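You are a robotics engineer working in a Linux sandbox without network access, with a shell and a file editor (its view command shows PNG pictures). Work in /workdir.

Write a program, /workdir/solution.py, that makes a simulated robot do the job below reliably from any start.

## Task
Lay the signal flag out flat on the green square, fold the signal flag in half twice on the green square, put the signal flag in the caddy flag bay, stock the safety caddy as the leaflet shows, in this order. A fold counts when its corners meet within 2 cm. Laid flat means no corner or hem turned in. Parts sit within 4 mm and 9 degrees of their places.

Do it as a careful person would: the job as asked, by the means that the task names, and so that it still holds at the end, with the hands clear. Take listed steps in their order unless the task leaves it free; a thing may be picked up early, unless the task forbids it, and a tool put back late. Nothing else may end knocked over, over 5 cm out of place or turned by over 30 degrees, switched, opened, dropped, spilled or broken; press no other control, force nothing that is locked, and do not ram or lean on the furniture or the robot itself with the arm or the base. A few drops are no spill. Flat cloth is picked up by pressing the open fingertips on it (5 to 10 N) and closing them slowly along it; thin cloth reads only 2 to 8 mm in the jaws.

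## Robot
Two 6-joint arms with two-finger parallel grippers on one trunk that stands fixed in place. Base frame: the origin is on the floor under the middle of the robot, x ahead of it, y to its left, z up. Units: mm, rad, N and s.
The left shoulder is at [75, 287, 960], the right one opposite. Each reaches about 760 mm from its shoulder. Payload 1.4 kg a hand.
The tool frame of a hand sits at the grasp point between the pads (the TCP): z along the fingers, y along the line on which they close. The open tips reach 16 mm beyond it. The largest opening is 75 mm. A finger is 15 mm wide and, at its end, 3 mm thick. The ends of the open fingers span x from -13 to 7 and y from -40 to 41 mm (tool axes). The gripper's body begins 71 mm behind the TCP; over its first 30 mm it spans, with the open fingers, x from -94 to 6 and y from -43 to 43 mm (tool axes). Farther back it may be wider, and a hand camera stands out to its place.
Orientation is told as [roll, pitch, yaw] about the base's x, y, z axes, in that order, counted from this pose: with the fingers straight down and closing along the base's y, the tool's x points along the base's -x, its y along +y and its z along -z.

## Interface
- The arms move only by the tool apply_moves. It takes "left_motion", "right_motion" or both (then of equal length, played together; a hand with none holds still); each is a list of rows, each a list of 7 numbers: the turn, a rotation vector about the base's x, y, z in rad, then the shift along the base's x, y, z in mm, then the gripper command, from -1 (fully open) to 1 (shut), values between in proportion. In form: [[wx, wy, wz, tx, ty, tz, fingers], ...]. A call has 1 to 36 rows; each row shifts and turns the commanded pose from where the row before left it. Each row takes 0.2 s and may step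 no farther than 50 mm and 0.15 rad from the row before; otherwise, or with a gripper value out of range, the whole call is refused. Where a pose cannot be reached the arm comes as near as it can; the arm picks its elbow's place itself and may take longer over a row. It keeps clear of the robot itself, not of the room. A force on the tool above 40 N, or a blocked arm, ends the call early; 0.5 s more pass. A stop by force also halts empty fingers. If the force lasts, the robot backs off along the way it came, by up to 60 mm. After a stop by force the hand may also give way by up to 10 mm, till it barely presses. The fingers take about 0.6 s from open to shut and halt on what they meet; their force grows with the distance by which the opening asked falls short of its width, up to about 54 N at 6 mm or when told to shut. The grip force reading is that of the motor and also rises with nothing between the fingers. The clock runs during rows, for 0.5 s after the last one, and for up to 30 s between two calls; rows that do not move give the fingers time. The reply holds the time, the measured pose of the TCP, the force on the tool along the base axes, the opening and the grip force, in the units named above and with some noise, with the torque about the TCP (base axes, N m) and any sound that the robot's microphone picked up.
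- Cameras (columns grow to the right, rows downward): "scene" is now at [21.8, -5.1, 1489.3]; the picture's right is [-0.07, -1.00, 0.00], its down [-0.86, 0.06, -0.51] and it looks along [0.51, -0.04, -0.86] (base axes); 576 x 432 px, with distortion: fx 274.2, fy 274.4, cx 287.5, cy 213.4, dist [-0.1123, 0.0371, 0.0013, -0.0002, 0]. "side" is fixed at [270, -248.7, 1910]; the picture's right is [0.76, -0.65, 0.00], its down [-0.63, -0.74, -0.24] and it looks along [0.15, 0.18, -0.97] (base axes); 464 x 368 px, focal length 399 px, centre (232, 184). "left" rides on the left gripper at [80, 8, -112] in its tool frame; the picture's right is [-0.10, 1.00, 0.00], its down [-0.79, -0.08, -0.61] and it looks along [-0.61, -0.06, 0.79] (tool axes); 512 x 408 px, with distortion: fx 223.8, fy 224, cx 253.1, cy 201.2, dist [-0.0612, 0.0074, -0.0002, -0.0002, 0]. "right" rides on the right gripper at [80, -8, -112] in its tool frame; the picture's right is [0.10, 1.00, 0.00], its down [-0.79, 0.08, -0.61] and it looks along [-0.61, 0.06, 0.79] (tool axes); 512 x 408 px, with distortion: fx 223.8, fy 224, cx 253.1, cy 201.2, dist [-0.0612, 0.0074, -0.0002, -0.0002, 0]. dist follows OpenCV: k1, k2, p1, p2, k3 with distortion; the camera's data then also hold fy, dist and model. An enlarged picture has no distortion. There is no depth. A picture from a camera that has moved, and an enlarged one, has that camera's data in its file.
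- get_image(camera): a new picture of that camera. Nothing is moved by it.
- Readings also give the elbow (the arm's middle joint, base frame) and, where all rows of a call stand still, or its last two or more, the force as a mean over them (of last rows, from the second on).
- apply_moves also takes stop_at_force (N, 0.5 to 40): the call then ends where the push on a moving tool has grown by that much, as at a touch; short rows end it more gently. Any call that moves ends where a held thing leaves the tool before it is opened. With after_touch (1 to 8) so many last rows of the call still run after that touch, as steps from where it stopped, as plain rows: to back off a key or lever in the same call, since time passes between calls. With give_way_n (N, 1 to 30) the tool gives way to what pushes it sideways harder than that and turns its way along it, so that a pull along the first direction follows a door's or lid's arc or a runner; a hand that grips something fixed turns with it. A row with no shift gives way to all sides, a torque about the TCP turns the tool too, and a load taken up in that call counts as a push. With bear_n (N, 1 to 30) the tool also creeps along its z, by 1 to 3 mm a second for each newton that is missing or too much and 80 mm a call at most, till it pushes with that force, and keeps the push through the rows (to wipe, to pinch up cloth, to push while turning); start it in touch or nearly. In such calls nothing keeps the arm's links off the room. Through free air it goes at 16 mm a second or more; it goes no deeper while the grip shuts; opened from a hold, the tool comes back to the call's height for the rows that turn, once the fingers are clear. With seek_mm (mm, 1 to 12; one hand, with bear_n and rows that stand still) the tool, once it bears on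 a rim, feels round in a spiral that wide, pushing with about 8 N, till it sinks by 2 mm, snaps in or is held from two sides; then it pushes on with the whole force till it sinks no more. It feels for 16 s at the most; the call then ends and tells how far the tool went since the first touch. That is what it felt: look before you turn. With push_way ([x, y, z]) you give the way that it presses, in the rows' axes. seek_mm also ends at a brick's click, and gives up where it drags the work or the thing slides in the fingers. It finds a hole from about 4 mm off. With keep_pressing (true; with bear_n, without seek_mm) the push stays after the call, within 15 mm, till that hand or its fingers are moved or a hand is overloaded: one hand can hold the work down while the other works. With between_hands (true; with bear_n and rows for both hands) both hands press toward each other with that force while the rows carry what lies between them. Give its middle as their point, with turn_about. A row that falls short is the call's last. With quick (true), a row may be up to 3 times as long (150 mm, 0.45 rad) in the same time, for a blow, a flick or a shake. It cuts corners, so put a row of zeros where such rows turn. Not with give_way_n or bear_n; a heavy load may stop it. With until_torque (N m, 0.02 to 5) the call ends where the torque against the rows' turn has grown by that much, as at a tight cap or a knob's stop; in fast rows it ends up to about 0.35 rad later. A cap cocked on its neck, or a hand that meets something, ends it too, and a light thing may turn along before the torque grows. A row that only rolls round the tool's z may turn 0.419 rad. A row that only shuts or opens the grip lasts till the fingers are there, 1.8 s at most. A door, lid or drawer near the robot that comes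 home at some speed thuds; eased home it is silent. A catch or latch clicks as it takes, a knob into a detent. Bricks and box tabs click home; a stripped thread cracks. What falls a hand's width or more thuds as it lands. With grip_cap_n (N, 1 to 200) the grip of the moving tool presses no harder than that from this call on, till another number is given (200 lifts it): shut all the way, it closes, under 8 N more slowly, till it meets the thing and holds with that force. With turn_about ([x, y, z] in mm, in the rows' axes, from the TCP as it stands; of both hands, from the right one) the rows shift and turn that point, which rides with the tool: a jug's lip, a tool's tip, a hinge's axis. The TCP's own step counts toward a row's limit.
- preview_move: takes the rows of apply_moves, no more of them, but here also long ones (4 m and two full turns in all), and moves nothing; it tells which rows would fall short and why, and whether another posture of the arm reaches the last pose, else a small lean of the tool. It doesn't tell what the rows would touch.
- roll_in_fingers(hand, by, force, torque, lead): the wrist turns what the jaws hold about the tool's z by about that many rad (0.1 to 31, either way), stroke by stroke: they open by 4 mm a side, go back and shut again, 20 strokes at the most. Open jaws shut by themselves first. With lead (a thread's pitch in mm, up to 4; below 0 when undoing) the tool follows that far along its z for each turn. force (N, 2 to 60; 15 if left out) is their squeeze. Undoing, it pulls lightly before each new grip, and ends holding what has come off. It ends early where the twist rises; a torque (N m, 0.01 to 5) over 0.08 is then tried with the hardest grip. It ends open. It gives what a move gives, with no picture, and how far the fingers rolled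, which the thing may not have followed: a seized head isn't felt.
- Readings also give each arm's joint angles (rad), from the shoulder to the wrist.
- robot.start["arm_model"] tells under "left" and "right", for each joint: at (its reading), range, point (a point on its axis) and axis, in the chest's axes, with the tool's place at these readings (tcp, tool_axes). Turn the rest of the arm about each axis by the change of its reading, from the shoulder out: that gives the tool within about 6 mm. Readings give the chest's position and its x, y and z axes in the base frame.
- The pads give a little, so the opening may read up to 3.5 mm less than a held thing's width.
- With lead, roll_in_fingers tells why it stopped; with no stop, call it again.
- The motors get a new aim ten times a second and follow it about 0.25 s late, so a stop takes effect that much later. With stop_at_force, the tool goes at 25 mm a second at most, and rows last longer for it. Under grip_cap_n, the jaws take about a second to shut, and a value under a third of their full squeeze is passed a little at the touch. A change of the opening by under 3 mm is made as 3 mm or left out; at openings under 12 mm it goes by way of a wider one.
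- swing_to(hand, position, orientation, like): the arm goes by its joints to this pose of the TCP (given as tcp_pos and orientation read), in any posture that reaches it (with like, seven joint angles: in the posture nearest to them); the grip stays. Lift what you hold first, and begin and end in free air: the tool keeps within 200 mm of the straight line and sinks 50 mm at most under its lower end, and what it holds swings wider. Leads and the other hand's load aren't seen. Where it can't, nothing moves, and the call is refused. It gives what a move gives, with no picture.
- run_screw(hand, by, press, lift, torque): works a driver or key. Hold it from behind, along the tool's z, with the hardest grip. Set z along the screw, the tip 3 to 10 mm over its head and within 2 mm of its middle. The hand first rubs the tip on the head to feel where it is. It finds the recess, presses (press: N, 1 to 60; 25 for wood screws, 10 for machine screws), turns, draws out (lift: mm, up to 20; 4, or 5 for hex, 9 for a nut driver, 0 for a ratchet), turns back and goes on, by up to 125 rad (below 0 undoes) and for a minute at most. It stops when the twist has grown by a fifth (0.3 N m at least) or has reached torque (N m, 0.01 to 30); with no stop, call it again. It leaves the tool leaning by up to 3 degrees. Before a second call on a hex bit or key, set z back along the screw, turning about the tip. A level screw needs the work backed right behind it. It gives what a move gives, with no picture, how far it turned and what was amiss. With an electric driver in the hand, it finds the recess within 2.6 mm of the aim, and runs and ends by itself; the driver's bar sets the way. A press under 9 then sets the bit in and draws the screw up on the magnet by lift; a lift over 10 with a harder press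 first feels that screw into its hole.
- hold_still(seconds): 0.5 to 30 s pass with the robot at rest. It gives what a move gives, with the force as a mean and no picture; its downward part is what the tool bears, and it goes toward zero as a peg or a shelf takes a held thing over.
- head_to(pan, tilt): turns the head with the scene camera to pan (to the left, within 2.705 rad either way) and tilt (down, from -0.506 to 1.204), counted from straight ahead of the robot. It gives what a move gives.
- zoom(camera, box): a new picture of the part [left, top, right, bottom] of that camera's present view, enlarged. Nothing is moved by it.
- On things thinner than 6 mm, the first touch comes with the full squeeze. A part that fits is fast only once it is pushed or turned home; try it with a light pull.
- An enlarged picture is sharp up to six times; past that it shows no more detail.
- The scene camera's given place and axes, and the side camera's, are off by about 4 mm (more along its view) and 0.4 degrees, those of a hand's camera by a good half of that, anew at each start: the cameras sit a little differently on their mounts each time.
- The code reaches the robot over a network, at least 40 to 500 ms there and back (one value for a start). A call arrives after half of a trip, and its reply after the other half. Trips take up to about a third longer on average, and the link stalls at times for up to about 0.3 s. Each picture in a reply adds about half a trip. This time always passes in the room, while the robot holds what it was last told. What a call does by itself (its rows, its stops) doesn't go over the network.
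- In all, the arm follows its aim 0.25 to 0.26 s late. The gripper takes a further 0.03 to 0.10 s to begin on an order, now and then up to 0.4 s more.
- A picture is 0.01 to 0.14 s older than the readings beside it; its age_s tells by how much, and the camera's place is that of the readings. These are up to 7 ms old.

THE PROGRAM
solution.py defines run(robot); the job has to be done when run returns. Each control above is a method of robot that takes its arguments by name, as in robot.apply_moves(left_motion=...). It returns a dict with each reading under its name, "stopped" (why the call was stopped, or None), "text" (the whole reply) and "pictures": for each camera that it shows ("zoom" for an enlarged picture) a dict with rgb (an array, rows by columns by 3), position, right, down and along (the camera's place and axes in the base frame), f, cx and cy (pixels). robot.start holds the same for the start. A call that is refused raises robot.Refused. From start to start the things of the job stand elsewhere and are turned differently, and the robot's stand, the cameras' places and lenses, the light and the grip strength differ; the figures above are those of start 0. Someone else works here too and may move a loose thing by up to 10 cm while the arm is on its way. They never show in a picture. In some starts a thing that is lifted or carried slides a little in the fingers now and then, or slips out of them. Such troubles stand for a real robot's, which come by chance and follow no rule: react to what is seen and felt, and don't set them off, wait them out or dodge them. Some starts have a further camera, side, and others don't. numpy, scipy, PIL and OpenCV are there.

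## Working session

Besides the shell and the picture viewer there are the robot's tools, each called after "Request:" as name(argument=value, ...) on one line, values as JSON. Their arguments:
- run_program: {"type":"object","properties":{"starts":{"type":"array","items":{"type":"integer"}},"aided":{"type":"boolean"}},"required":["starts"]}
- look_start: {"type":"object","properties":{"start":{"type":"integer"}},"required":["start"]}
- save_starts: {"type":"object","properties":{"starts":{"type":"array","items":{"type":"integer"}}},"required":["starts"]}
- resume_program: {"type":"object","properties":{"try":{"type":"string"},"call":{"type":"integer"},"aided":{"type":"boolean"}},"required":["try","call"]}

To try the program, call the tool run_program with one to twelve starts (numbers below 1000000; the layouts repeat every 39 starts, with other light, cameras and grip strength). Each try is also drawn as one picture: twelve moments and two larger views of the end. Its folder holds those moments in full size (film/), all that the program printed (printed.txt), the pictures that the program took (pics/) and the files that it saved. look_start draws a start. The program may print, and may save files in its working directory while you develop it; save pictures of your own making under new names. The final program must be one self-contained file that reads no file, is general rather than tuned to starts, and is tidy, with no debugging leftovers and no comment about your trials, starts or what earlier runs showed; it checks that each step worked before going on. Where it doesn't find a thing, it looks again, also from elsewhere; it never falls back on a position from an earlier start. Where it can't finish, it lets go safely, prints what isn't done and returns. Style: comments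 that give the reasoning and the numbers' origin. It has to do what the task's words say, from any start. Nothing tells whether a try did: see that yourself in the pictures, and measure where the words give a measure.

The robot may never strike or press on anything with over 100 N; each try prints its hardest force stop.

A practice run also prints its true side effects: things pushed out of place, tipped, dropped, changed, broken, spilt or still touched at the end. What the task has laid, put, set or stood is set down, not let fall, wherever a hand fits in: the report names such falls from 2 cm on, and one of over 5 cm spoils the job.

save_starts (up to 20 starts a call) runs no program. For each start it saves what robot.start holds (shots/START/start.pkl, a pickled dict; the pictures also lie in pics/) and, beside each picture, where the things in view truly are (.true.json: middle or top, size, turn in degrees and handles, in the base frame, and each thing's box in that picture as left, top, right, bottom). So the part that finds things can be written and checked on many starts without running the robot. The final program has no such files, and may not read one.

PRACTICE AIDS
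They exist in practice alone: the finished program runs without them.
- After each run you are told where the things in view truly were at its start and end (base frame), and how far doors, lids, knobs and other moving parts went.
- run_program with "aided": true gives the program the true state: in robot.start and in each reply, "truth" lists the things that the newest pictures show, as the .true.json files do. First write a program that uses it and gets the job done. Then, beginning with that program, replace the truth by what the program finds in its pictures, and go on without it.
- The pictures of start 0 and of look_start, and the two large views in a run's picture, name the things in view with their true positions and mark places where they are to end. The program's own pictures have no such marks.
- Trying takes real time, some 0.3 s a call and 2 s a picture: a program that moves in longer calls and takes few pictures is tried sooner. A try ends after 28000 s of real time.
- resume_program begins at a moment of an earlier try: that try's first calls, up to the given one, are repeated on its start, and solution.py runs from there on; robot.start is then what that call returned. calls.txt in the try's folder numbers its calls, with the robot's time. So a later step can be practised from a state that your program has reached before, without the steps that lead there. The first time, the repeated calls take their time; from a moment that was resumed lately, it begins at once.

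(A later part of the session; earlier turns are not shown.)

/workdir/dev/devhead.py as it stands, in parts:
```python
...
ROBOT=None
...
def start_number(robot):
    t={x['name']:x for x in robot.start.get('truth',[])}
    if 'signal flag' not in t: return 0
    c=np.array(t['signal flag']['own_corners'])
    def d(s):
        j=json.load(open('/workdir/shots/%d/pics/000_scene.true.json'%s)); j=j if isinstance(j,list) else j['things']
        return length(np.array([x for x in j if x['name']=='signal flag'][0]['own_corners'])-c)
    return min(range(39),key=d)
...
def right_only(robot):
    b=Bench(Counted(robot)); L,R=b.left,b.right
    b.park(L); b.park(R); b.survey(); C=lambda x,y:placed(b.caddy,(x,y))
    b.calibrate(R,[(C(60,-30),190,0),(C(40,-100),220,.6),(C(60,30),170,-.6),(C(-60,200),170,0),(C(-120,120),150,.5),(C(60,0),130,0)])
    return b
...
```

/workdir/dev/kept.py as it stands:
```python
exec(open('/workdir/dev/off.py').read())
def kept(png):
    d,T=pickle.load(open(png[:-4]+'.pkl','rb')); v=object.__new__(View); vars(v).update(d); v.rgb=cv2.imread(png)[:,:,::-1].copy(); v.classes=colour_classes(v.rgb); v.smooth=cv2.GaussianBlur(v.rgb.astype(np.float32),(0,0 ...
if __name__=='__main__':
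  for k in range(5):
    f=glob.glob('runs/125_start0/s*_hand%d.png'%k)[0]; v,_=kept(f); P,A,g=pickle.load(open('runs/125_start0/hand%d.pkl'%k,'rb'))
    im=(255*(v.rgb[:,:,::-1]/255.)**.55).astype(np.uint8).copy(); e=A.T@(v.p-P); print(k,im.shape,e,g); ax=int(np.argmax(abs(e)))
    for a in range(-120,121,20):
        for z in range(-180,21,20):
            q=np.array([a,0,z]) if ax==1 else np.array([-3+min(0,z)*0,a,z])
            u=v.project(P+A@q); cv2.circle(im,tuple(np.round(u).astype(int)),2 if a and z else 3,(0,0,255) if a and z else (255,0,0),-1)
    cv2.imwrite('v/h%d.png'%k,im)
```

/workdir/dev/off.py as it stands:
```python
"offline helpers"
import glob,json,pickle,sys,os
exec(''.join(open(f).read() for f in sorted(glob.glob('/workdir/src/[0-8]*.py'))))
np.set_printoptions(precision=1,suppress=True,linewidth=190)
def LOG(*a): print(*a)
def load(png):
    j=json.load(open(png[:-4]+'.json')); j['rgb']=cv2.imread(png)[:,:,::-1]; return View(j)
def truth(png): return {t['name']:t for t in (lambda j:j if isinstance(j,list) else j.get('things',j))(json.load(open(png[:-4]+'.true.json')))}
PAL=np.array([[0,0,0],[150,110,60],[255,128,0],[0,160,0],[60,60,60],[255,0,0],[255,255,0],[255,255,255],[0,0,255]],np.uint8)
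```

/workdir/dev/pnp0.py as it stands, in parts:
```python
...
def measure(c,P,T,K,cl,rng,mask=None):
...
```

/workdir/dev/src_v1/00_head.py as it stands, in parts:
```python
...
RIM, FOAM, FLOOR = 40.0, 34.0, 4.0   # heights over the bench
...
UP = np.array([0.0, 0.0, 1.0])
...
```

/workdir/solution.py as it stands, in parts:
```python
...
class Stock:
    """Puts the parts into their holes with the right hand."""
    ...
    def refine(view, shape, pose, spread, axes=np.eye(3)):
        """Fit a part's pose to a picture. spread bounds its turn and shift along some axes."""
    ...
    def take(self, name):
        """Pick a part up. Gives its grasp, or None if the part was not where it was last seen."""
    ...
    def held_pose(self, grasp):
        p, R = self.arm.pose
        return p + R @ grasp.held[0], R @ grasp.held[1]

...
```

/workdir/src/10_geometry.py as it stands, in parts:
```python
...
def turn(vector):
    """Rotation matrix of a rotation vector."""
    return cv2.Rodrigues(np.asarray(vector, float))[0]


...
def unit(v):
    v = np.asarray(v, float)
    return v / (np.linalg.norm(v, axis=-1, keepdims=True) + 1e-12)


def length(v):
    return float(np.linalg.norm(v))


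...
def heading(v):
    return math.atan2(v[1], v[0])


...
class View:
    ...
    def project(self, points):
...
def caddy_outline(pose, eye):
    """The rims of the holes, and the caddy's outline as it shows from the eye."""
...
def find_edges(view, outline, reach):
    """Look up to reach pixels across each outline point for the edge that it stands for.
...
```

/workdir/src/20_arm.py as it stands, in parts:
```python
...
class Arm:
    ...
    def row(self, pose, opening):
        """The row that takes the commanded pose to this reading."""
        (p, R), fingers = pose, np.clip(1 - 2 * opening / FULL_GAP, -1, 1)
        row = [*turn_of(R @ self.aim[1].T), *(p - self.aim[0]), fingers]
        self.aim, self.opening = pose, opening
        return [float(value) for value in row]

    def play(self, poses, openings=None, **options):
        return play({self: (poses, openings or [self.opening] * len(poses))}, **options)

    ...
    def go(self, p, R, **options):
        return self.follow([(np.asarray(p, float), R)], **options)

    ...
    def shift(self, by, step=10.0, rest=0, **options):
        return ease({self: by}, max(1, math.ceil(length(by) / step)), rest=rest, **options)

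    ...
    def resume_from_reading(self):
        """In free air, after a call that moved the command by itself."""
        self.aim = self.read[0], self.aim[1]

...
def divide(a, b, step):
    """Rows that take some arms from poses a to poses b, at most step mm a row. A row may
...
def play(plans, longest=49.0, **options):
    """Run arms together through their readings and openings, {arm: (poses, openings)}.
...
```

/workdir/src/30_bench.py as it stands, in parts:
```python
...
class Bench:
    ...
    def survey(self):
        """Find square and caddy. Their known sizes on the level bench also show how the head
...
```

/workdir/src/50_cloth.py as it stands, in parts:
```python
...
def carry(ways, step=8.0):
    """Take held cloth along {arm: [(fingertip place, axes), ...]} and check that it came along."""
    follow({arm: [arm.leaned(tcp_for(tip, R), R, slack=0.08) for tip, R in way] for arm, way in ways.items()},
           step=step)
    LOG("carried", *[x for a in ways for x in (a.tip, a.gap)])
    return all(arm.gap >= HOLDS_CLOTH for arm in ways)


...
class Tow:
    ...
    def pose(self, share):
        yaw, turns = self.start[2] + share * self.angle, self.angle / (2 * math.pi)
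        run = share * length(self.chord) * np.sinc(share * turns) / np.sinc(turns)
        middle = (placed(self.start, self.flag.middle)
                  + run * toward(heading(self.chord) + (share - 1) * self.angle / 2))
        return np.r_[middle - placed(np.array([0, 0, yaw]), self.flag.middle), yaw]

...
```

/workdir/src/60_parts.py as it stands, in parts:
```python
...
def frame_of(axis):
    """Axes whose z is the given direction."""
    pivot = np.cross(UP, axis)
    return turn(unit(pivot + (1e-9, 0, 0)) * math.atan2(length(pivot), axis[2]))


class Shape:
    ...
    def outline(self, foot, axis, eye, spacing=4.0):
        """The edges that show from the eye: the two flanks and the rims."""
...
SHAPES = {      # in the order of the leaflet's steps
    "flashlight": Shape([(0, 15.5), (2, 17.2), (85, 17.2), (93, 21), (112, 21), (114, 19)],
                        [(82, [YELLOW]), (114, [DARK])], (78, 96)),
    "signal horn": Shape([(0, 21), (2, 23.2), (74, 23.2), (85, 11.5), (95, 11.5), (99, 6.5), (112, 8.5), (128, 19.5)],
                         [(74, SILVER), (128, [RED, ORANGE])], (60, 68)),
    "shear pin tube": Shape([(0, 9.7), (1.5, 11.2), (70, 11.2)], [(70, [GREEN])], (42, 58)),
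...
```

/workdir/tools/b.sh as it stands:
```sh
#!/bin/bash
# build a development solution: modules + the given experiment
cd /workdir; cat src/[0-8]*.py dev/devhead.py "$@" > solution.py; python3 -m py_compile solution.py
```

View /workdir/v/m.png

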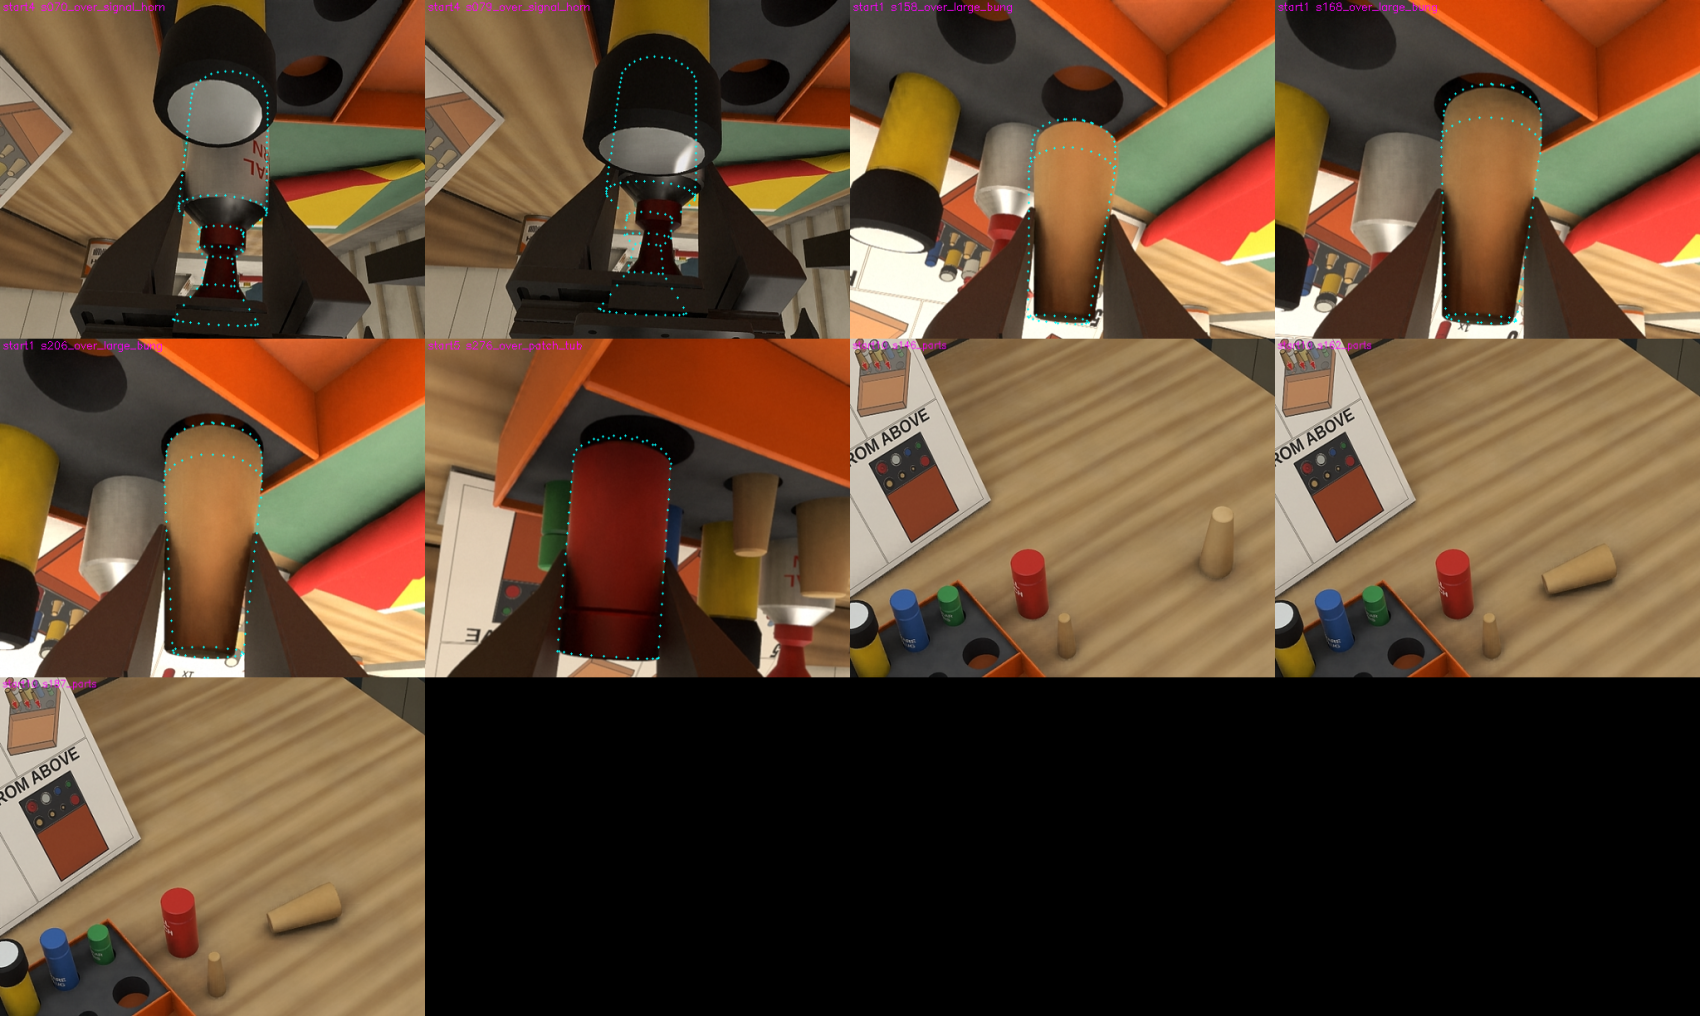

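```bash
cd /workdir; cat >> dev/kept.py <<'E'
def unflat(o):
    if isinstance(o,(list,tuple)): return type(o)(unflat(x) for x in o)
    if isinstance(o,dict):
        if '__robot__' in o: return None
        if '__cls__' in o:
            x=object.__new__(globals()[o['__cls__']]); vars(x).update(unflat(o['d'])); return x
        return {k:unflat(v) for k,v in o.items()}
    return o
def state(d,last=False):
    f=sorted(glob.glob(d+'/state_*.pkl'),key=lambda f:int(f.split('_')[-1][:-4])); return unflat(pickle.load(open(f[-1 if last else 0],'rb')))
E
cat > /tmp/a.py <<'E'
__name__='x'
exec(open('/workdir/dev/kept.py').read())
ims=[]
for d,k,x in (('runs/128_start1',206,[0.02,0.74,0,-.2]),('runs/128_start1',158,[-1.41,1.78,.01,-.02])):
    b=state(d); b=getattr(b,'bench',b); v,T=kept(d+'/s%03d_over_large_bung.png'%k); c=b.caddy+[x[0],x[1],0]
    o=caddy_outline(c,v.p); im=cv2.resize((255*(v.rgb[:,:,::-1]/255.)**.6).astype(np.uint8),None,fx=3,fy=3,interpolation=cv2.INTER_CUBIC)
    f,sp,nm=find_edges(v,o,3)
    for u in v.project(o.points+[0,0,x[3]]): cv2.circle(im,tuple(np.round(u*3+1).astype(int)),2,(0,255,0),-1)
    for u in sp[f]: cv2.circle(im,tuple(np.round(u*3+1).astype(int)),2,(255,0,255),-1)
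    foot,axis=pickle.load(open(d+'/x%03d_over_large_bung.pkl'%k,'rb'))
    for u in v.project(SHAPES['large bung'].outline(foot,axis,v.p).points): cv2.circle(im,tuple(np.round(u*3+1).astype(int)),2,(255,255,0),-1)
    ims.append(im[:700,200:1050]); print(v.p,foot)
cv2.imwrite('v/m.png',np.hstack(ims))
E
python3 /tmp/a.py
```

```text
[408.4 -84.3 880.6] [513.1  -3.5 774.7]
[401.1 -83.7 906.8] [509.9  -7.3 805.9]
```

View /workdir/v/m.png

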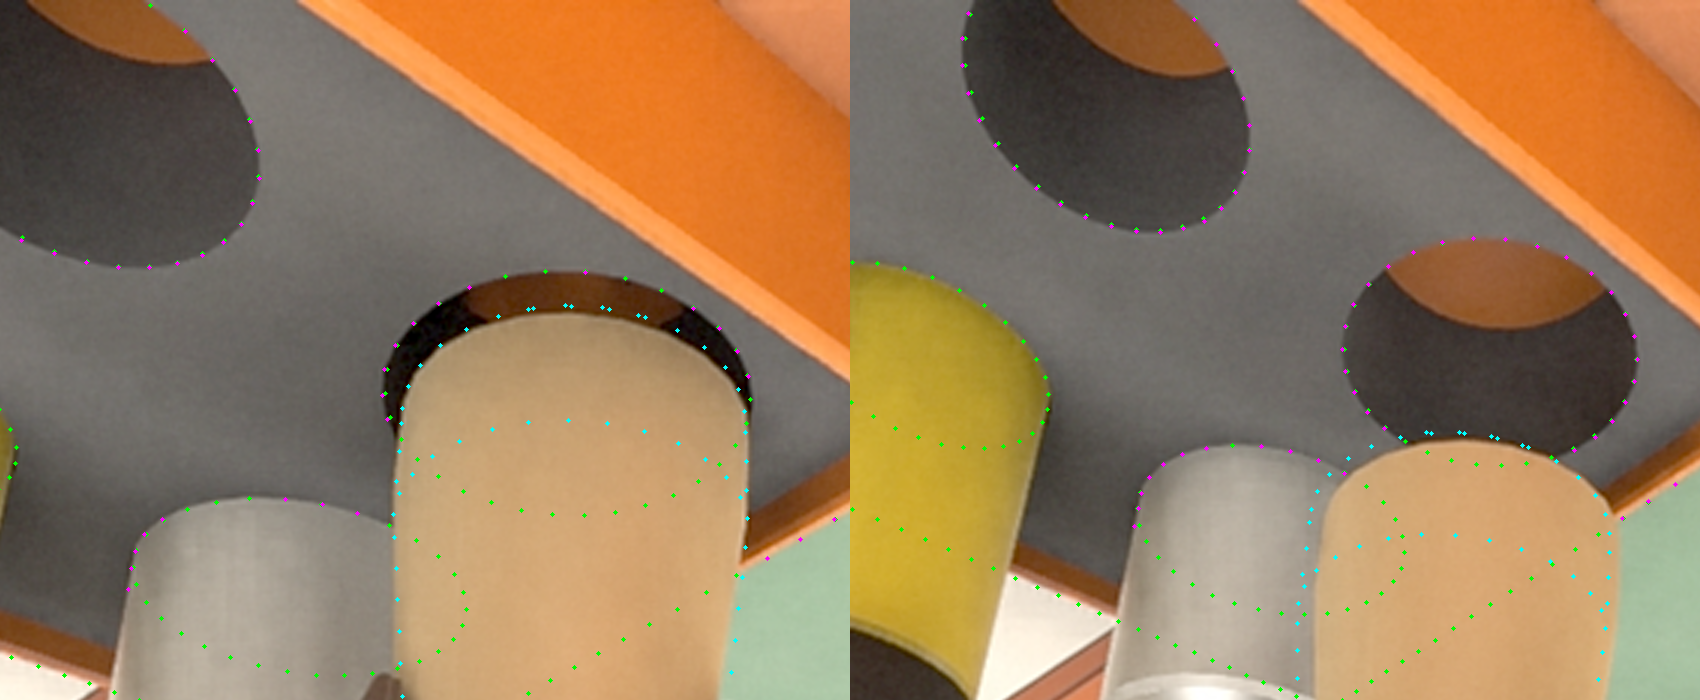

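```bash
cd /workdir; cat > /tmp/a.py <<'E'
__name__='x'
exec(open('/workdir/dev/kept.py').read())
_=LOG
def LOG(*a): pass
ims=[]
for name,S in SHAPES.items():
    c=[]
    for f in glob.glob('runs/12[78]_start*/x*_over_%s.pkl'%name.replace(' ','_')):
        foot,axis=pickle.load(open(f,'rb')); png=f.replace('/x','/s')[:-4]+'.png'; d,T=pickle.load(open(png[:-4]+'.pkl','rb')); e=d['p']-foot
        if foot[2]>795: c.append((math.atan2(e[2],length(e[:2])),png,foot,axis))
    e,png,foot,axis=sorted(c,key=lambda x:x[0])[0]; v,_=kept(png); print(name,np.degrees(e),png)
    foot,axis=Stock.refine(v,S,(foot,axis),[.02]*3+[2,2,2])
    A=frame_of(axis); e=(v.p-foot)@A; D=length(e[:2]); be=heading(e); K=8
    h,r=np.meshgrid(np.arange(24,-18,-1/K),np.arange(-26.5,26.5,1/K),indexing='ij')
    ang=be+np.sign(r)*np.arccos(abs(r)/D)
    P=foot+np.stack([abs(r)*np.cos(ang),abs(r)*np.sin(ang),h],-1)@A.T
    uv=v.project(P).astype(np.float32); im=cv2.remap(v.rgb,uv,None,cv2.INTER_CUBIC)[:,:,::-1].copy(); im=(255*(im/255.)**.7).astype(np.uint8)
    for q in v.project(S.outline(foot,axis,v.p,2.5).points):
        dd=((uv-q)**2).sum(-1); i=np.unravel_index(dd.argmin(),dd.shape)
        if dd[i]<1: cv2.circle(im,(int(i[1]),int(i[0])),1,(0,255,0),-1)
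    ims.append(im)
cv2.imwrite('v/m.png',np.vstack([np.hstack(ims[:4]),np.hstack(ims[4:])]))
E
python3 /tmp/a.py
```

```text
flashlight 34.971272194463026 runs/128_start7/s045_over_flashlight.png
signal horn 29.45856310170437 runs/128_start6/s082_over_signal_horn.png
shear pin tube 31.376491041782927 runs/128_start7/s089_over_shear_pin_tube.png
spare plug tube 35.79128925995023 runs/128_start7/s114_over_spare_plug_tube.png
large bung 37.04556027894715 runs/127_start1/s191_over_large_bung.png
medium bung 42.60502211949165 runs/128_start8/s140_over_medium_bung.png
small bung 47.204594879791706 runs/128_start9/s250_over_small_bung.png
patch tub 22.269333537965675 runs/128_start5/s236_over_patch_tub.png
```

View /workdir/v/m.png

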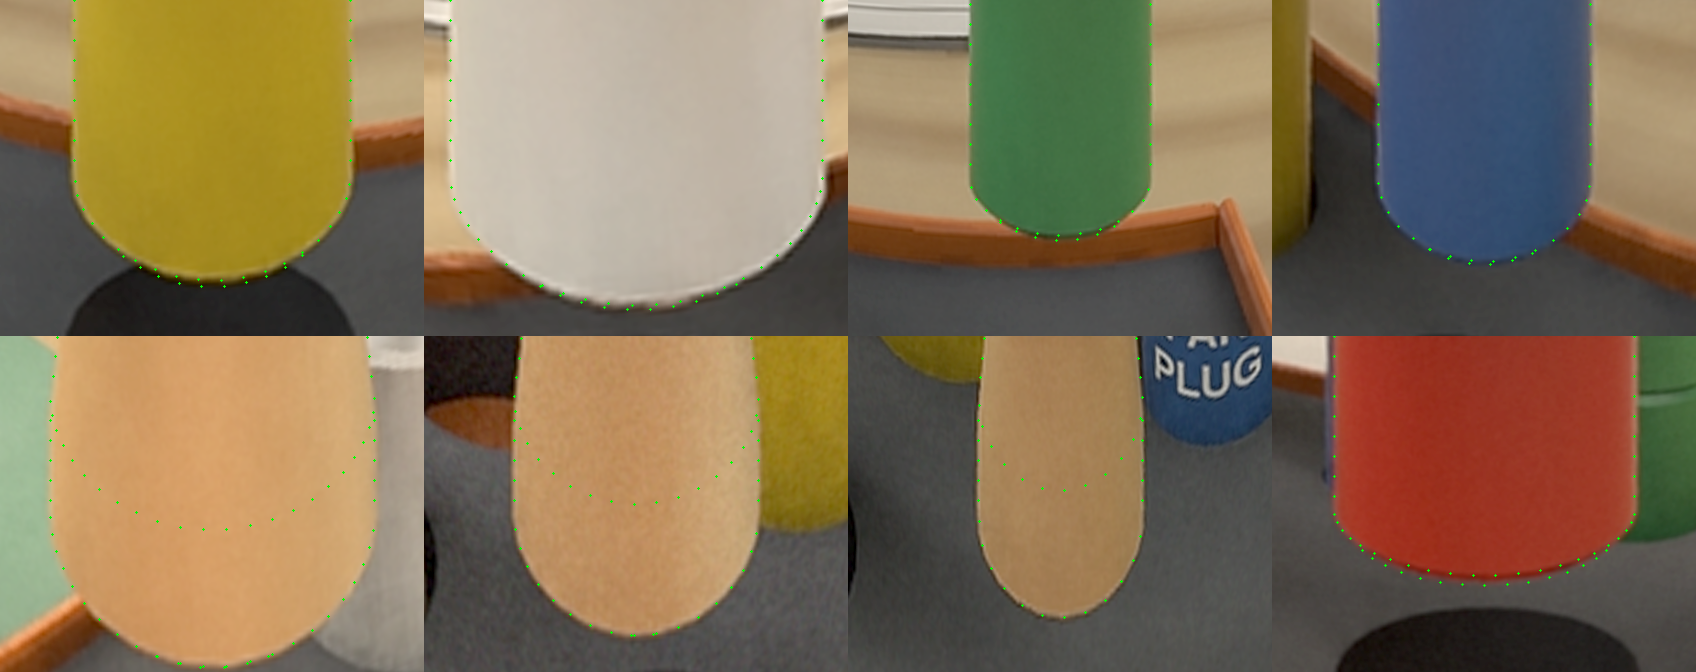

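```bash
cd /workdir; cat > dev/e129.py <<'E'
def steer(s,grasp,spot,axis,step=3,**options):
    arm=s.arm; (p,R),(foot,now)=arm.pose,s.held_pose(grasp); lean=turn(np.cross(now,axis))
    goal=arm.aim[0]+spot-foot+(lean-np.eye(3))@(p-foot),lean@arm.aim[1]
    return arm.play([row[arm] for row in divide({arm:arm.aim},{arm:goal},step)]+[goal],**options)
def run(robot):
    n=start_number(robot); b=right_only(robot); arm=b.right; LOG('start',n)
    s=Stock(b); name=list(SHAPES)[[4,4,7,0,1,2,3,5,6,7,6,1][n-1]]; s.survey(name); grasp=s.take(name); s.carry(name,grasp,s.hole(name,FOAM+32))
    for a,c in ((0,0),(3,0),(-3,0),(0,2.5),(2,-2.5),(5,0),(-2,2)):
      for method in ('lean','seek'):
        hole=s.measure(name,grasp); c0=np.array(ROBOT.truth['safety caddy']['centre'])
        if hole is None or arm.gap<5: LOG('no measure'); return
        b.caddy[:2]+=(hole-s.hole(name,0))[:2]
        side=unit(arm.pose[1][:,1]*(1,1,0)); ahead=np.cross(side,UP); aim=hole+a*ahead+c*side; rel=lambda:np.round((s.held_pose(grasp)[0]-hole)@np.c_[ahead,side,UP],1)
        if method=='lean':
            ax=unit(UP-.2*ahead); notes=[]
            for h in (24,15,9): steer(s,grasp,aim+3*ahead+h*UP,ax,step=5 if h>20 else 3)
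            notes.append(rel()); why=steer(s,grasp,aim+3*ahead-5*UP,ax,step=2,stop_at_force=4); notes.append((rel(),bool(why)))
            arm.shift(-7*ahead-6*UP,step=1.5,rest=1); notes.append((rel(),arm.force))
            steer(s,grasp,s.held_pose(grasp)[0]-7*UP,UP,step=4); notes.append((rel(),arm.force))
            arm.shift((hole[2]-28.5-s.held_pose(grasp)[0][2])*UP,step=2.5,rest=1,stop_at_force=7)
        else:
            for h in (24,15,9,4): steer(s,grasp,aim+h*UP,UP,step=5 if h>20 else 3)
            notes=[rel()]; why=arm.shift(-14*UP,step=2,rest=1,stop_at_force=4); notes.append((rel(),bool(why)))
            if rel()[2]>-5:
                arm.play([arm.aim]*2,bear_n=8,seek_mm=6,push_way=[0,0,-1]); arm.resume_from_reading(); notes.append([l for l in ROBOT.last['text'].split('\n') if ':' not in l[:24]][:2])
            else: arm.shift((hole[2]-28.5-s.held_pose(grasp)[0][2])*UP,step=2.5,rest=1,stop_at_force=7)
        end=rel(); F=arm.force; arm.shift(15*UP,step=4,rest=0)
        steer(s,grasp,s.held_pose(grasp)[0]*(1,1,0)+(hole[2]+8)*UP,UP,step=6); arm.go(s.hole(name,FOAM+32)-arm.pose[1]@grasp.held[0],turn(np.cross(s.held_pose(grasp)[1],UP))@arm.pose[1],step=8,rest=2)
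        LOG('TRIAL',name,method,(a,c),'OK' if end[2]<-15 else 'MISS',end,F,*notes)
E
tools/b.sh dev/e129.py
```

```text
(no output)
```

Request:
run_program(starts=[1,2,3,4,5,6,7,8,9,10], aided=true)

```text
start 1: the program ran to its end; ended at 83 s after 44 calls; force stops 0; side effects: none; picture: runs/129_start1/film.png
truly, at the start (base frame, mm): signal flag middle [489.0, 249.0, 743.0], its own corners [[344.0, 408.0, 740.0], [324.0, 111.0, 740.0], [559.0, 306.0, 741.0], [649.0, 409.0, 740.0]], 73% lying open; green square top [435.0, 265.0, 740.0], turned -90.0 degrees; caddy flag bay top [387.0, -85.0, 744.0], turned -90.0 degrees; signal horn middle [485.0, -509.0, 804.0], turned 178.0 degrees; flashlight middle [275.0, -406.0, 797.0], turned 103.0 degrees; spare plug tube middle [461.0, -387.0, 790.0], turned 80.0 degrees; shear pin tube middle [460.0, -247.0, 775.0], turned -164.0 degrees; large bung middle [327.0, -320.0, 782.0], turned -122.0 degrees; medium bung middle [579.0, -302.0, 776.0], turned 136.0 degrees; small bung middle [466.0, -294.0, 770.0], turned 91.0 degrees; patch tub middle [374.0, -451.0, 778.0], turned 118.0 degrees; safety caddy middle [450.0, -85.0, 760.0], turned -90.0 degrees
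truly, at the end (base frame, mm): signal flag middle [489.0, 249.0, 743.0], its own corners [[344.0, 408.0, 740.0], [324.0, 111.0, 740.0], [559.0, 306.0, 741.0], [649.0, 409.0, 740.0]], 73% lying open; green square top [435.0, 265.0, 740.0], turned -90.0 degrees; caddy flag bay top [387.0, -85.0, 744.0], turned -90.0 degrees; signal horn middle [485.0, -509.0, 804.0], turned 178.0 degrees; flashlight middle [275.0, -406.0, 797.0], turned 103.0 degrees; spare plug tube middle [461.0, -387.0, 790.0], turned 80.0 degrees; shear pin tube middle [460.0, -247.0, 775.0], turned -164.0 degrees; large bung middle [346.0, -360.0, 757.0], turned 133.0 degrees; medium bung middle [579.0, -302.0, 776.0], turned 136.0 degrees; small bung middle [466.0, -294.0, 770.0], turned 91.0 degrees; patch tub middle [374.0, -451.0, 778.0], turned 118.0 degrees; safety caddy middle [450.0, -85.0, 760.0], turned -90.0 degrees; caddy leaflet middle [736.0, -14.0, 873.0], turned -88.0 degrees

start 2: the program ran to its end; ended at 394 s after 191 calls; force stops 0; side effects: caddy bung l is still touched; picture: runs/129_start2/film.png
truly, at the start (base frame, mm): signal flag middle [428.0, 57.0, 743.0], its own corners [[264.0, 194.0, 740.0], [284.0, -101.0, 740.0], [491.0, 122.0, 741.0], [566.0, 237.0, 740.0]], 74% lying open; green square top [385.0, 65.0, 740.0], turned -90.0 degrees; caddy flag bay top [337.0, -285.0, 744.0], turned -90.0 degrees; signal horn middle [250.0, -458.0, 804.0], turned -14.0 degrees; flashlight middle [541.0, -605.0, 797.0], turned -105.0 degrees; spare plug tube middle [340.0, -595.0, 790.0], turned -40.0 degrees; shear pin tube middle [330.0, -531.0, 775.0], turned -87.0 degrees; large bung middle [409.0, -502.0, 782.0], turned 150.0 degrees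; medium bung middle [264.0, -550.0, 776.0], turned -42.0 degrees; small bung middle [307.0, -648.0, 770.0], turned -138.0 degrees; patch tub middle [590.0, -459.0, 778.0], turned -33.0 degrees; safety caddy middle [400.0, -285.0, 760.0], turned -90.0 degrees
truly, at the end (base frame, mm): signal flag middle [428.0, 57.0, 743.0], its own corners [[264.0, 194.0, 740.0], [284.0, -101.0, 740.0], [491.0, 122.0, 741.0], [566.0, 237.0, 740.0]], 74% lying open; green square top [385.0, 65.0, 740.0], turned -90.0 degrees; caddy flag bay top [338.0, -285.0, 744.0], turned -90.0 degrees; signal horn middle [250.0, -458.0, 804.0], turned -14.0 degrees; flashlight middle [541.0, -605.0, 797.0], turned -105.0 degrees; spare plug tube middle [340.0, -595.0, 790.0], turned -40.0 degrees; shear pin tube middle [330.0, -531.0, 775.0], turned -87.0 degrees; large bung middle [462.0, -201.0, 875.0], turned -134.0 degrees; medium bung middle [264.0, -550.0, 776.0], turned -42.0 degrees; small bung middle [307.0, -648.0, 770.0], turned -138.0 degrees; patch tub middle [590.0, -459.0, 778.0], turned -33.0 degrees; safety caddy middle [401.0, -285.0, 760.0], turned -90.0 degrees; caddy leaflet middle [774.0, -322.0, 873.0], turned -80.0 degrees

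start 3: the program ran to its end; ended at 411 s after 191 calls; force stops 0; side effects: caddy patches is still touched; picture: runs/129_start3/film.png
truly, at the start (base frame, mm): signal flag middle [406.0, 226.0, 743.0], its own corners [[251.0, 374.0, 740.0], [252.0, 78.0, 740.0], [474.0, 287.0, 741.0], [555.0, 397.0, 740.0]], 74% lying open; green square top [385.0, 165.0, 740.0], turned -90.0 degrees; caddy flag bay top [337.0, -185.0, 744.0], turned -90.0 degrees; signal horn middle [493.0, -414.0, 804.0], turned 88.0 degrees; flashlight middle [448.0, -586.0, 797.0], turned -145.0 degrees; spare plug tube middle [548.0, -353.0, 790.0], turned 94.0 degrees; shear pin tube middle [284.0, -476.0, 775.0], turned -75.0 degrees; large bung middle [541.0, -500.0, 782.0], turned 78.0 degrees; medium bung middle [476.0, -497.0, 776.0], turned 87.0 degrees; small bung middle [401.0, -454.0, 770.0], turned -171.0 degrees; patch tub middle [411.0, -380.0, 778.0], turned 134.0 degrees; safety caddy middle [400.0, -185.0, 760.0], turned -90.0 degrees
truly, at the end (base frame, mm): signal flag middle [406.0, 226.0, 743.0], its own corners [[251.0, 374.0, 740.0], [252.0, 78.0, 740.0], [474.0, 287.0, 741.0], [555.0, 397.0, 740.0]], 74% lying open; green square top [385.0, 165.0, 740.0], turned -90.0 degrees; caddy flag bay top [336.0, -186.0, 744.0], turned -90.0 degrees; signal horn middle [493.0, -414.0, 804.0], turned 88.0 degrees; flashlight middle [448.0, -586.0, 797.0], turned -145.0 degrees; spare plug tube middle [548.0, -353.0, 790.0], turned 94.0 degrees; shear pin tube middle [284.0, -476.0, 775.0], turned -75.0 degrees; large bung middle [541.0, -500.0, 782.0], turned 78.0 degrees; medium bung middle [476.0, -497.0, 776.0], turned 87.0 degrees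; small bung middle [401.0, -454.0, 770.0], turned -171.0 degrees; patch tub middle [465.0, -267.0, 842.0], turned 156.0 degrees; safety caddy middle [399.0, -186.0, 760.0], turned -90.0 degrees; caddy leaflet middle [732.0, -225.0, 873.0], turned -95.0 degrees

start 4: the program ran to its end; ended at 407 s after 194 calls; force stops 0; side effects: caddy torch is still touched; picture: runs/129_start4/film.png
truly, at the start (base frame, mm): signal flag middle [405.0, 248.0, 743.0], its own corners [[246.0, 393.0, 740.0], [254.0, 97.0, 740.0], [471.0, 311.0, 741.0], [550.0, 422.0, 740.0]], 74% lying open; green square top [385.0, 215.0, 740.0], turned -90.0 degrees; caddy flag bay top [337.0, -135.0, 744.0], turned -90.0 degrees; signal horn middle [478.0, -419.0, 804.0], turned -173.0 degrees; flashlight middle [479.0, -318.0, 797.0], turned -49.0 degrees; spare plug tube middle [236.0, -500.0, 790.0], turned 112.0 degrees; shear pin tube middle [384.0, -419.0, 775.0], turned 0.0 degrees; large bung middle [574.0, -480.0, 782.0], turned -177.0 degrees; medium bung middle [289.0, -308.0, 776.0], turned 157.0 degrees; small bung middle [307.0, -451.0, 770.0], turned -119.0 degrees; patch tub middle [355.0, -307.0, 778.0], turned 51.0 degrees; safety caddy middle [400.0, -135.0, 760.0], turned -90.0 degrees
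truly, at the end (base frame, mm): signal flag middle [405.0, 248.0, 743.0], its own corners [[246.0, 393.0, 740.0], [254.0, 97.0, 740.0], [471.0, 311.0, 741.0], [550.0, 422.0, 740.0]], 74% lying open; green square top [385.0, 215.0, 740.0], turned -90.0 degrees; caddy flag bay top [338.0, -135.0, 744.0], turned -90.0 degrees; signal horn middle [478.0, -419.0, 804.0], turned -173.0 degrees; flashlight middle [517.0, -129.0, 856.0], turned -25.0 degrees; spare plug tube middle [236.0, -500.0, 790.0], turned 112.0 degrees; shear pin tube middle [384.0, -419.0, 775.0], turned 0.0 degrees; large bung middle [574.0, -480.0, 782.0], turned -177.0 degrees; medium bung middle [289.0, -308.0, 776.0], turned 157.0 degrees; small bung middle [307.0, -451.0, 770.0], turned -119.0 degrees; patch tub middle [355.0, -307.0, 778.0], turned 51.0 degrees; safety caddy middle [401.0, -135.0, 760.0], turned -90.0 degrees; caddy leaflet middle [796.0, -141.0, 873.0], turned -86.0 degrees

start 5: the program ran to its end; ended at 416 s after 191 calls; force stops 0; side effects: caddy horn is still touched; picture: runs/129_start5/film.png
truly, at the start (base frame, mm): signal flag middle [524.0, 188.0, 743.0], its own corners [[407.0, 367.0, 740.0], [340.0, 80.0, 740.0], [604.0, 232.0, 741.0], [708.0, 321.0, 740.0]], 74% lying open; green square top [485.0, 165.0, 740.0], turned -90.0 degrees; caddy flag bay top [437.0, -185.0, 744.0], turned -90.0 degrees; signal horn middle [344.0, -497.0, 804.0], turned -89.0 degrees; flashlight middle [675.0, -384.0, 797.0], turned -139.0 degrees; spare plug tube middle [553.0, -406.0, 790.0], turned -67.0 degrees; shear pin tube middle [603.0, -505.0, 775.0], turned 167.0 degrees; large bung middle [472.0, -405.0, 782.0], turned -118.0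 degrees; medium bung middle [529.0, -502.0, 776.0], turned 10.0 degrees; small bung middle [347.0, -372.0, 770.0], turned 57.0 degrees; patch tub middle [699.0, -532.0, 778.0], turned 63.0 degrees; safety caddy middle [500.0, -185.0, 760.0], turned -90.0 degrees
truly, at the end (base frame, mm): signal flag middle [524.0, 188.0, 743.0], its own corners [[407.0, 367.0, 740.0], [340.0, 80.0, 740.0], [604.0, 232.0, 741.0], [708.0, 321.0, 740.0]], 74% lying open; green square top [485.0, 165.0, 740.0], turned -90.0 degrees; caddy flag bay top [433.0, -192.0, 744.0], turned -89.0 degrees; signal horn middle [616.0, -107.0, 863.0], turned -32.0 degrees; flashlight middle [675.0, -384.0, 797.0], turned -139.0 degrees; spare plug tube middle [553.0, -406.0, 790.0], turned -67.0 degrees; shear pin tube middle [603.0, -505.0, 775.0], turned 167.0 degrees; large bung middle [472.0, -405.0, 782.0], turned -118.0 degrees; medium bung middle [529.0, -502.0, 776.0], turned 10.0 degrees; small bung middle [347.0, -372.0, 770.0], turned 57.0 degrees; patch tub middle [699.0, -532.0, 778.0], turned 63.0 degrees; safety caddy middle [496.0, -191.0, 760.0], turned -89.0 degrees; caddy leaflet middle [822.0, -116.0, 873.0], turned -92.0 degrees

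start 6: the program ran to its end; ended at 343 s after 191 calls; force stops 0; side effects: caddy pins is still touched; picture: runs/129_start6/film.png
truly, at the start (base frame, mm): signal flag middle [449.0, 106.0, 743.0], its own corners [[302.0, 263.0, 740.0], [287.0, -33.0, 740.0], [520.0, 163.0, 741.0], [607.0, 268.0, 740.0]], 74% lying open; green square top [435.0, 115.0, 740.0], turned -90.0 degrees; caddy flag bay top [387.0, -235.0, 744.0], turned -90.0 degrees; signal horn middle [546.0, -601.0, 804.0], turned 3.0 degrees; flashlight middle [245.0, -379.0, 797.0], turned -29.0 degrees; spare plug tube middle [536.0, -460.0, 790.0], turned -33.0 degrees; shear pin tube middle [303.0, -458.0, 775.0], turned -100.0 degrees; large bung middle [566.0, -530.0, 782.0], turned 43.0 degrees; medium bung middle [330.0, -405.0, 776.0], turned -78.0 degrees; small bung middle [456.0, -439.0, 770.0], turned 122.0 degrees; patch tub middle [369.0, -501.0, 778.0], turned 18.0 degrees; safety caddy middle [450.0, -235.0, 760.0], turned -90.0 degrees
truly, at the end (base frame, mm): signal flag middle [449.0, 106.0, 743.0], its own corners [[302.0, 263.0, 740.0], [287.0, -33.0, 740.0], [520.0, 163.0, 741.0], [607.0, 268.0, 740.0]], 74% lying open; green square top [435.0, 115.0, 740.0], turned -90.0 degrees; caddy flag bay top [388.0, -235.0, 744.0], turned -90.0 degrees; signal horn middle [546.0, -601.0, 804.0], turned 3.0 degrees; flashlight middle [245.0, -379.0, 797.0], turned -29.0 degrees; spare plug tube middle [536.0, -460.0, 790.0], turned -33.0 degrees; shear pin tube middle [573.0, -322.0, 836.0], turned -71.0 degrees; large bung middle [566.0, -530.0, 782.0], turned 43.0 degrees; medium bung middle [330.0, -405.0, 776.0], turned -78.0 degrees;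 small bung middle [456.0, -439.0, 770.0], turned 122.0 degrees; patch tub middle [369.0, -501.0, 778.0], turned 18.0 degrees; safety caddy middle [451.0, -235.0, 760.0], turned -90.0 degrees; caddy leaflet middle [838.0, -276.0, 873.0], turned -110.0 degrees

start 7: the program ran to its end; ended at 406 s after 191 calls; force stops 0; side effects: caddy plug is still touched; picture: runs/129_start7/film.png
truly, at the start (base frame, mm): signal flag middle [488.0, 92.0, 743.0], its own corners [[359.0, 263.0, 740.0], [312.0, -29.0, 740.0], [565.0, 141.0, 741.0], [663.0, 236.0, 740.0]], 73% lying open; green square top [485.0, 65.0, 740.0], turned -90.0 degrees; caddy flag bay top [437.0, -285.0, 744.0], turned -90.0 degrees; signal horn middle [487.0, -545.0, 804.0], turned 176.0 degrees; flashlight middle [694.0, -443.0, 797.0], turned -169.0 degrees; spare plug tube middle [342.0, -532.0, 790.0], turned 60.0 degrees; shear pin tube middle [525.0, -719.0, 775.0], turned 115.0 degrees; large bung middle [433.0, -471.0, 782.0], turned -46.0 degrees; medium bung middle [572.0, -475.0, 776.0], turned -57.0 degrees; small bung middle [466.0, -609.0, 770.0], turned 148.0 degrees; patch tub middle [586.0, -557.0, 778.0], turned 58.0 degrees
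truly, at the end (base frame, mm): signal flag middle [488.0, 92.0, 743.0], its own corners [[359.0, 263.0, 740.0], [312.0, -29.0, 740.0], [565.0, 141.0, 741.0], [663.0, 236.0, 740.0]], 73% lying open; green square top [485.0, 65.0, 740.0], turned -90.0 degrees; caddy flag bay top [436.0, -285.0, 744.0], turned -90.0 degrees; signal horn middle [487.0, -545.0, 804.0], turned 176.0 degrees; flashlight middle [694.0, -443.0, 797.0], turned -169.0 degrees; spare plug tube middle [622.0, -322.0, 846.0], turned 99.0 degrees; shear pin tube middle [525.0, -719.0, 775.0], turned 115.0 degrees; large bung middle [433.0, -471.0, 782.0], turned -46.0 degrees; medium bung middle [572.0, -475.0, 776.0], turned -57.0 degrees; small bung middle [466.0, -609.0, 770.0], turned 148.0 degrees; patch tub middle [586.0, -557.0, 778.0], turned 58.0 degrees; safety caddy middle [499.0, -286.0, 760.0], turned -90.0 degrees; caddy leaflet middle [871.0, -158.0, 873.0], turned -83.0 degrees

start 8: the program crashed; ended at 69 s after 34 calls; force stops 0; side effects: none; picture: runs/129_start8/film.png
truly, at the start (base frame, mm): signal flag middle [432.0, 244.0, 743.0], its own corners [[259.0, 370.0, 740.0], [298.0, 78.0, 740.0], [492.0, 313.0, 741.0], [557.0, 432.0, 740.0]], 74% lying open; green square top [435.0, 265.0, 740.0], turned -90.0 degrees; caddy flag bay top [387.0, -85.0, 744.0], turned -90.0 degrees; signal horn middle [760.0, -279.0, 804.0], turned 140.0 degrees; flashlight middle [442.0, -398.0, 797.0], turned 173.0 degrees; spare plug tube middle [348.0, -430.0, 790.0], turned -127.0 degrees; shear pin tube middle [545.0, -348.0, 775.0], turned 41.0 degrees; large bung middle [366.0, -329.0, 782.0], turned 138.0 degrees; medium bung middle [458.0, -341.0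, 776.0], turned -82.0 degrees; small bung middle [294.0, -288.0, 770.0], turned 55.0 degrees; patch tub middle [295.0, -370.0, 778.0], turned 179.0 degrees; safety caddy middle [450.0, -85.0, 760.0], turned -90.0 degrees
truly, at the end (base frame, mm): signal flag middle [432.0, 244.0, 743.0], its own corners [[259.0, 370.0, 740.0], [298.0, 78.0, 740.0], [492.0, 313.0, 741.0], [557.0, 432.0, 740.0]], 74% lying open; green square top [435.0, 265.0, 740.0], turned -90.0 degrees; caddy flag bay top [387.0, -85.0, 744.0], turned -90.0 degrees; signal horn middle [760.0, -279.0, 804.0], turned 140.0 degrees; flashlight middle [442.0, -398.0, 797.0], turned 173.0 degrees; spare plug tube middle [348.0, -430.0, 790.0], turned -127.0 degrees; shear pin tube middle [545.0, -348.0, 775.0], turned 41.0 degrees; large bung middle [366.0, -329.0, 782.0], turned 138.0 degrees; medium bung middle [458.0, -341.0, 776.0], turned -82.0 degrees; small bung middle [294.0, -288.0, 770.0], turned 55.0 degrees; patch tub middle [295.0, -370.0, 778.0], turned 179.0 degrees; safety caddy middle [450.0, -85.0, 760.0], turned -90.0 degrees
Traceback (most recent call last):
  File "solution.py", line 2048, in run
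    s=Stock(b); name=list(SHAPES)[[4,4,7,0,1,2,3,5,6,7,6,1][n-1]]; s.survey(name); grasp=s.take(name); s.carry(name,grasp,s.hole(name,FOAM+32))
                                                                                                       ~~~~~~~^^^^^^^^^^^^^^^^^^^^^^^^^^^^^^^^^
  File "solution.py", line 1786, in carry
    foot, axis = grasp.held
                 ^^^^^^^^^^
AttributeError: 'NoneType' object has no attribute 'held'

start 9: the program ran to its end; ended at 399 s after 191 calls; force stops 0; side effects: caddy bung s is still touched; picture: runs/129_start9/film.png
truly, at the start (base frame, mm): signal flag middle [480.0, 224.0, 743.0], its own corners [[330.0, 377.0, 740.0], [321.0, 81.0, 740.0], [550.0, 282.0, 741.0], [635.0, 389.0, 740.0]], 74% lying open; green square top [435.0, 215.0, 740.0], turned -90.0 degrees; caddy flag bay top [387.0, -135.0, 744.0], turned -90.0 degrees; signal horn middle [344.0, -391.0, 804.0], turned 115.0 degrees; flashlight middle [591.0, -375.0, 797.0], turned -27.0 degrees; spare plug tube middle [465.0, -376.0, 790.0], turned -173.0 degrees; shear pin tube middle [260.0, -338.0, 775.0], turned 173.0 degrees; large bung middle [388.0, -304.0, 782.0], turned -103.0 degrees; medium bung middle [588.0, -483.0, 776.0], turned -137.0 degrees; small bung middle [331.0, -307.0, 770.0], turned 122.0 degrees; patch tub middle [486.0, -307.0, 778.0], turned 159.0 degrees; safety caddy middle [450.0, -135.0, 760.0], turned -90.0 degrees
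truly, at the end (base frame, mm): signal flag middle [480.0, 224.0, 743.0], its own corners [[330.0, 377.0, 740.0], [321.0, 81.0, 740.0], [550.0, 282.0, 741.0], [635.0, 389.0, 740.0]], 74% lying open; green square top [435.0, 215.0, 740.0], turned -90.0 degrees; caddy flag bay top [387.0, -135.0, 744.0], turned -90.0 degrees; signal horn middle [344.0, -391.0, 804.0], turned 115.0 degrees; flashlight middle [591.0, -375.0, 797.0], turned -27.0 degrees; spare plug tube middle [465.0, -376.0, 790.0], turned -173.0 degrees; shear pin tube middle [260.0, -338.0, 775.0], turned 173.0 degrees; large bung middle [388.0, -304.0, 782.0], turned -103.0 degrees; medium bung middle [588.0, -483.0, 776.0], turned -137.0 degrees; small bung middle [516.0, -158.0, 827.0], turned 141.0 degrees; patch tub middle [486.0, -307.0, 778.0], turned 159.0 degrees; safety caddy middle [450.0, -135.0, 760.0], turned -90.0 degrees; caddy leaflet middle [790.0, -41.0, 873.0], turned -98.0 degrees

start 10: the program ran to its end; ended at 405 s after 191 calls; force stops 0; side effects: caddy patches is still touched; picture: runs/129_start10/film.png
truly, at the start (base frame, mm): signal flag middle [473.0, 227.0, 743.0], its own corners [[319.0, 375.0, 740.0], [318.0, 80.0, 740.0], [541.0, 288.0, 741.0], [624.0, 396.0, 740.0]], 73% lying open; green square top [435.0, 165.0, 740.0], turned -90.0 degrees; caddy flag bay top [387.0, -185.0, 744.0], turned -90.0 degrees; signal horn middle [525.0, -440.0, 804.0], turned 0.0 degrees; flashlight middle [356.0, -448.0, 797.0], turned 126.0 degrees; spare plug tube middle [431.0, -448.0, 790.0], turned 119.0 degrees; shear pin tube middle [318.0, -338.0, 775.0], turned -179.0 degrees; large bung middle [446.0, -568.0, 782.0], turned -8.0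 degrees; medium bung middle [274.0, -394.0, 776.0], turned -152.0 degrees; small bung middle [475.0, -355.0, 770.0], turned -168.0 degrees; patch tub middle [551.0, -362.0, 778.0], turned 156.0 degrees; safety caddy middle [450.0, -185.0, 760.0], turned -90.0 degrees
truly, at the end (base frame, mm): signal flag middle [473.0, 227.0, 743.0], its own corners [[319.0, 375.0, 740.0], [318.0, 80.0, 740.0], [541.0, 288.0, 741.0], [624.0, 396.0, 740.0]], 73% lying open; green square top [435.0, 165.0, 740.0], turned -90.0 degrees; caddy flag bay top [387.0, -185.0, 744.0], turned -90.0 degrees; signal horn middle [525.0, -440.0, 804.0], turned 0.0 degrees; flashlight middle [356.0, -448.0, 797.0], turned 126.0 degrees; spare plug tube middle [431.0, -448.0, 790.0], turned 119.0 degrees; shear pin tube middle [318.0, -338.0, 775.0], turned -179.0 degrees; large bung middle [446.0, -568.0, 782.0], turned -8.0 degrees; medium bung middle [274.0, -394.0, 776.0], turned -152.0 degrees; small bung middle [475.0, -355.0, 770.0], turned -168.0 degrees; patch tub middle [508.0, -275.0, 837.0], turned 153.0 degrees; safety caddy middle [450.0, -185.0, 760.0], turned -90.0 degrees; caddy leaflet middle [795.0, -200.0, 873.0], turned -84.0 degrees
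```

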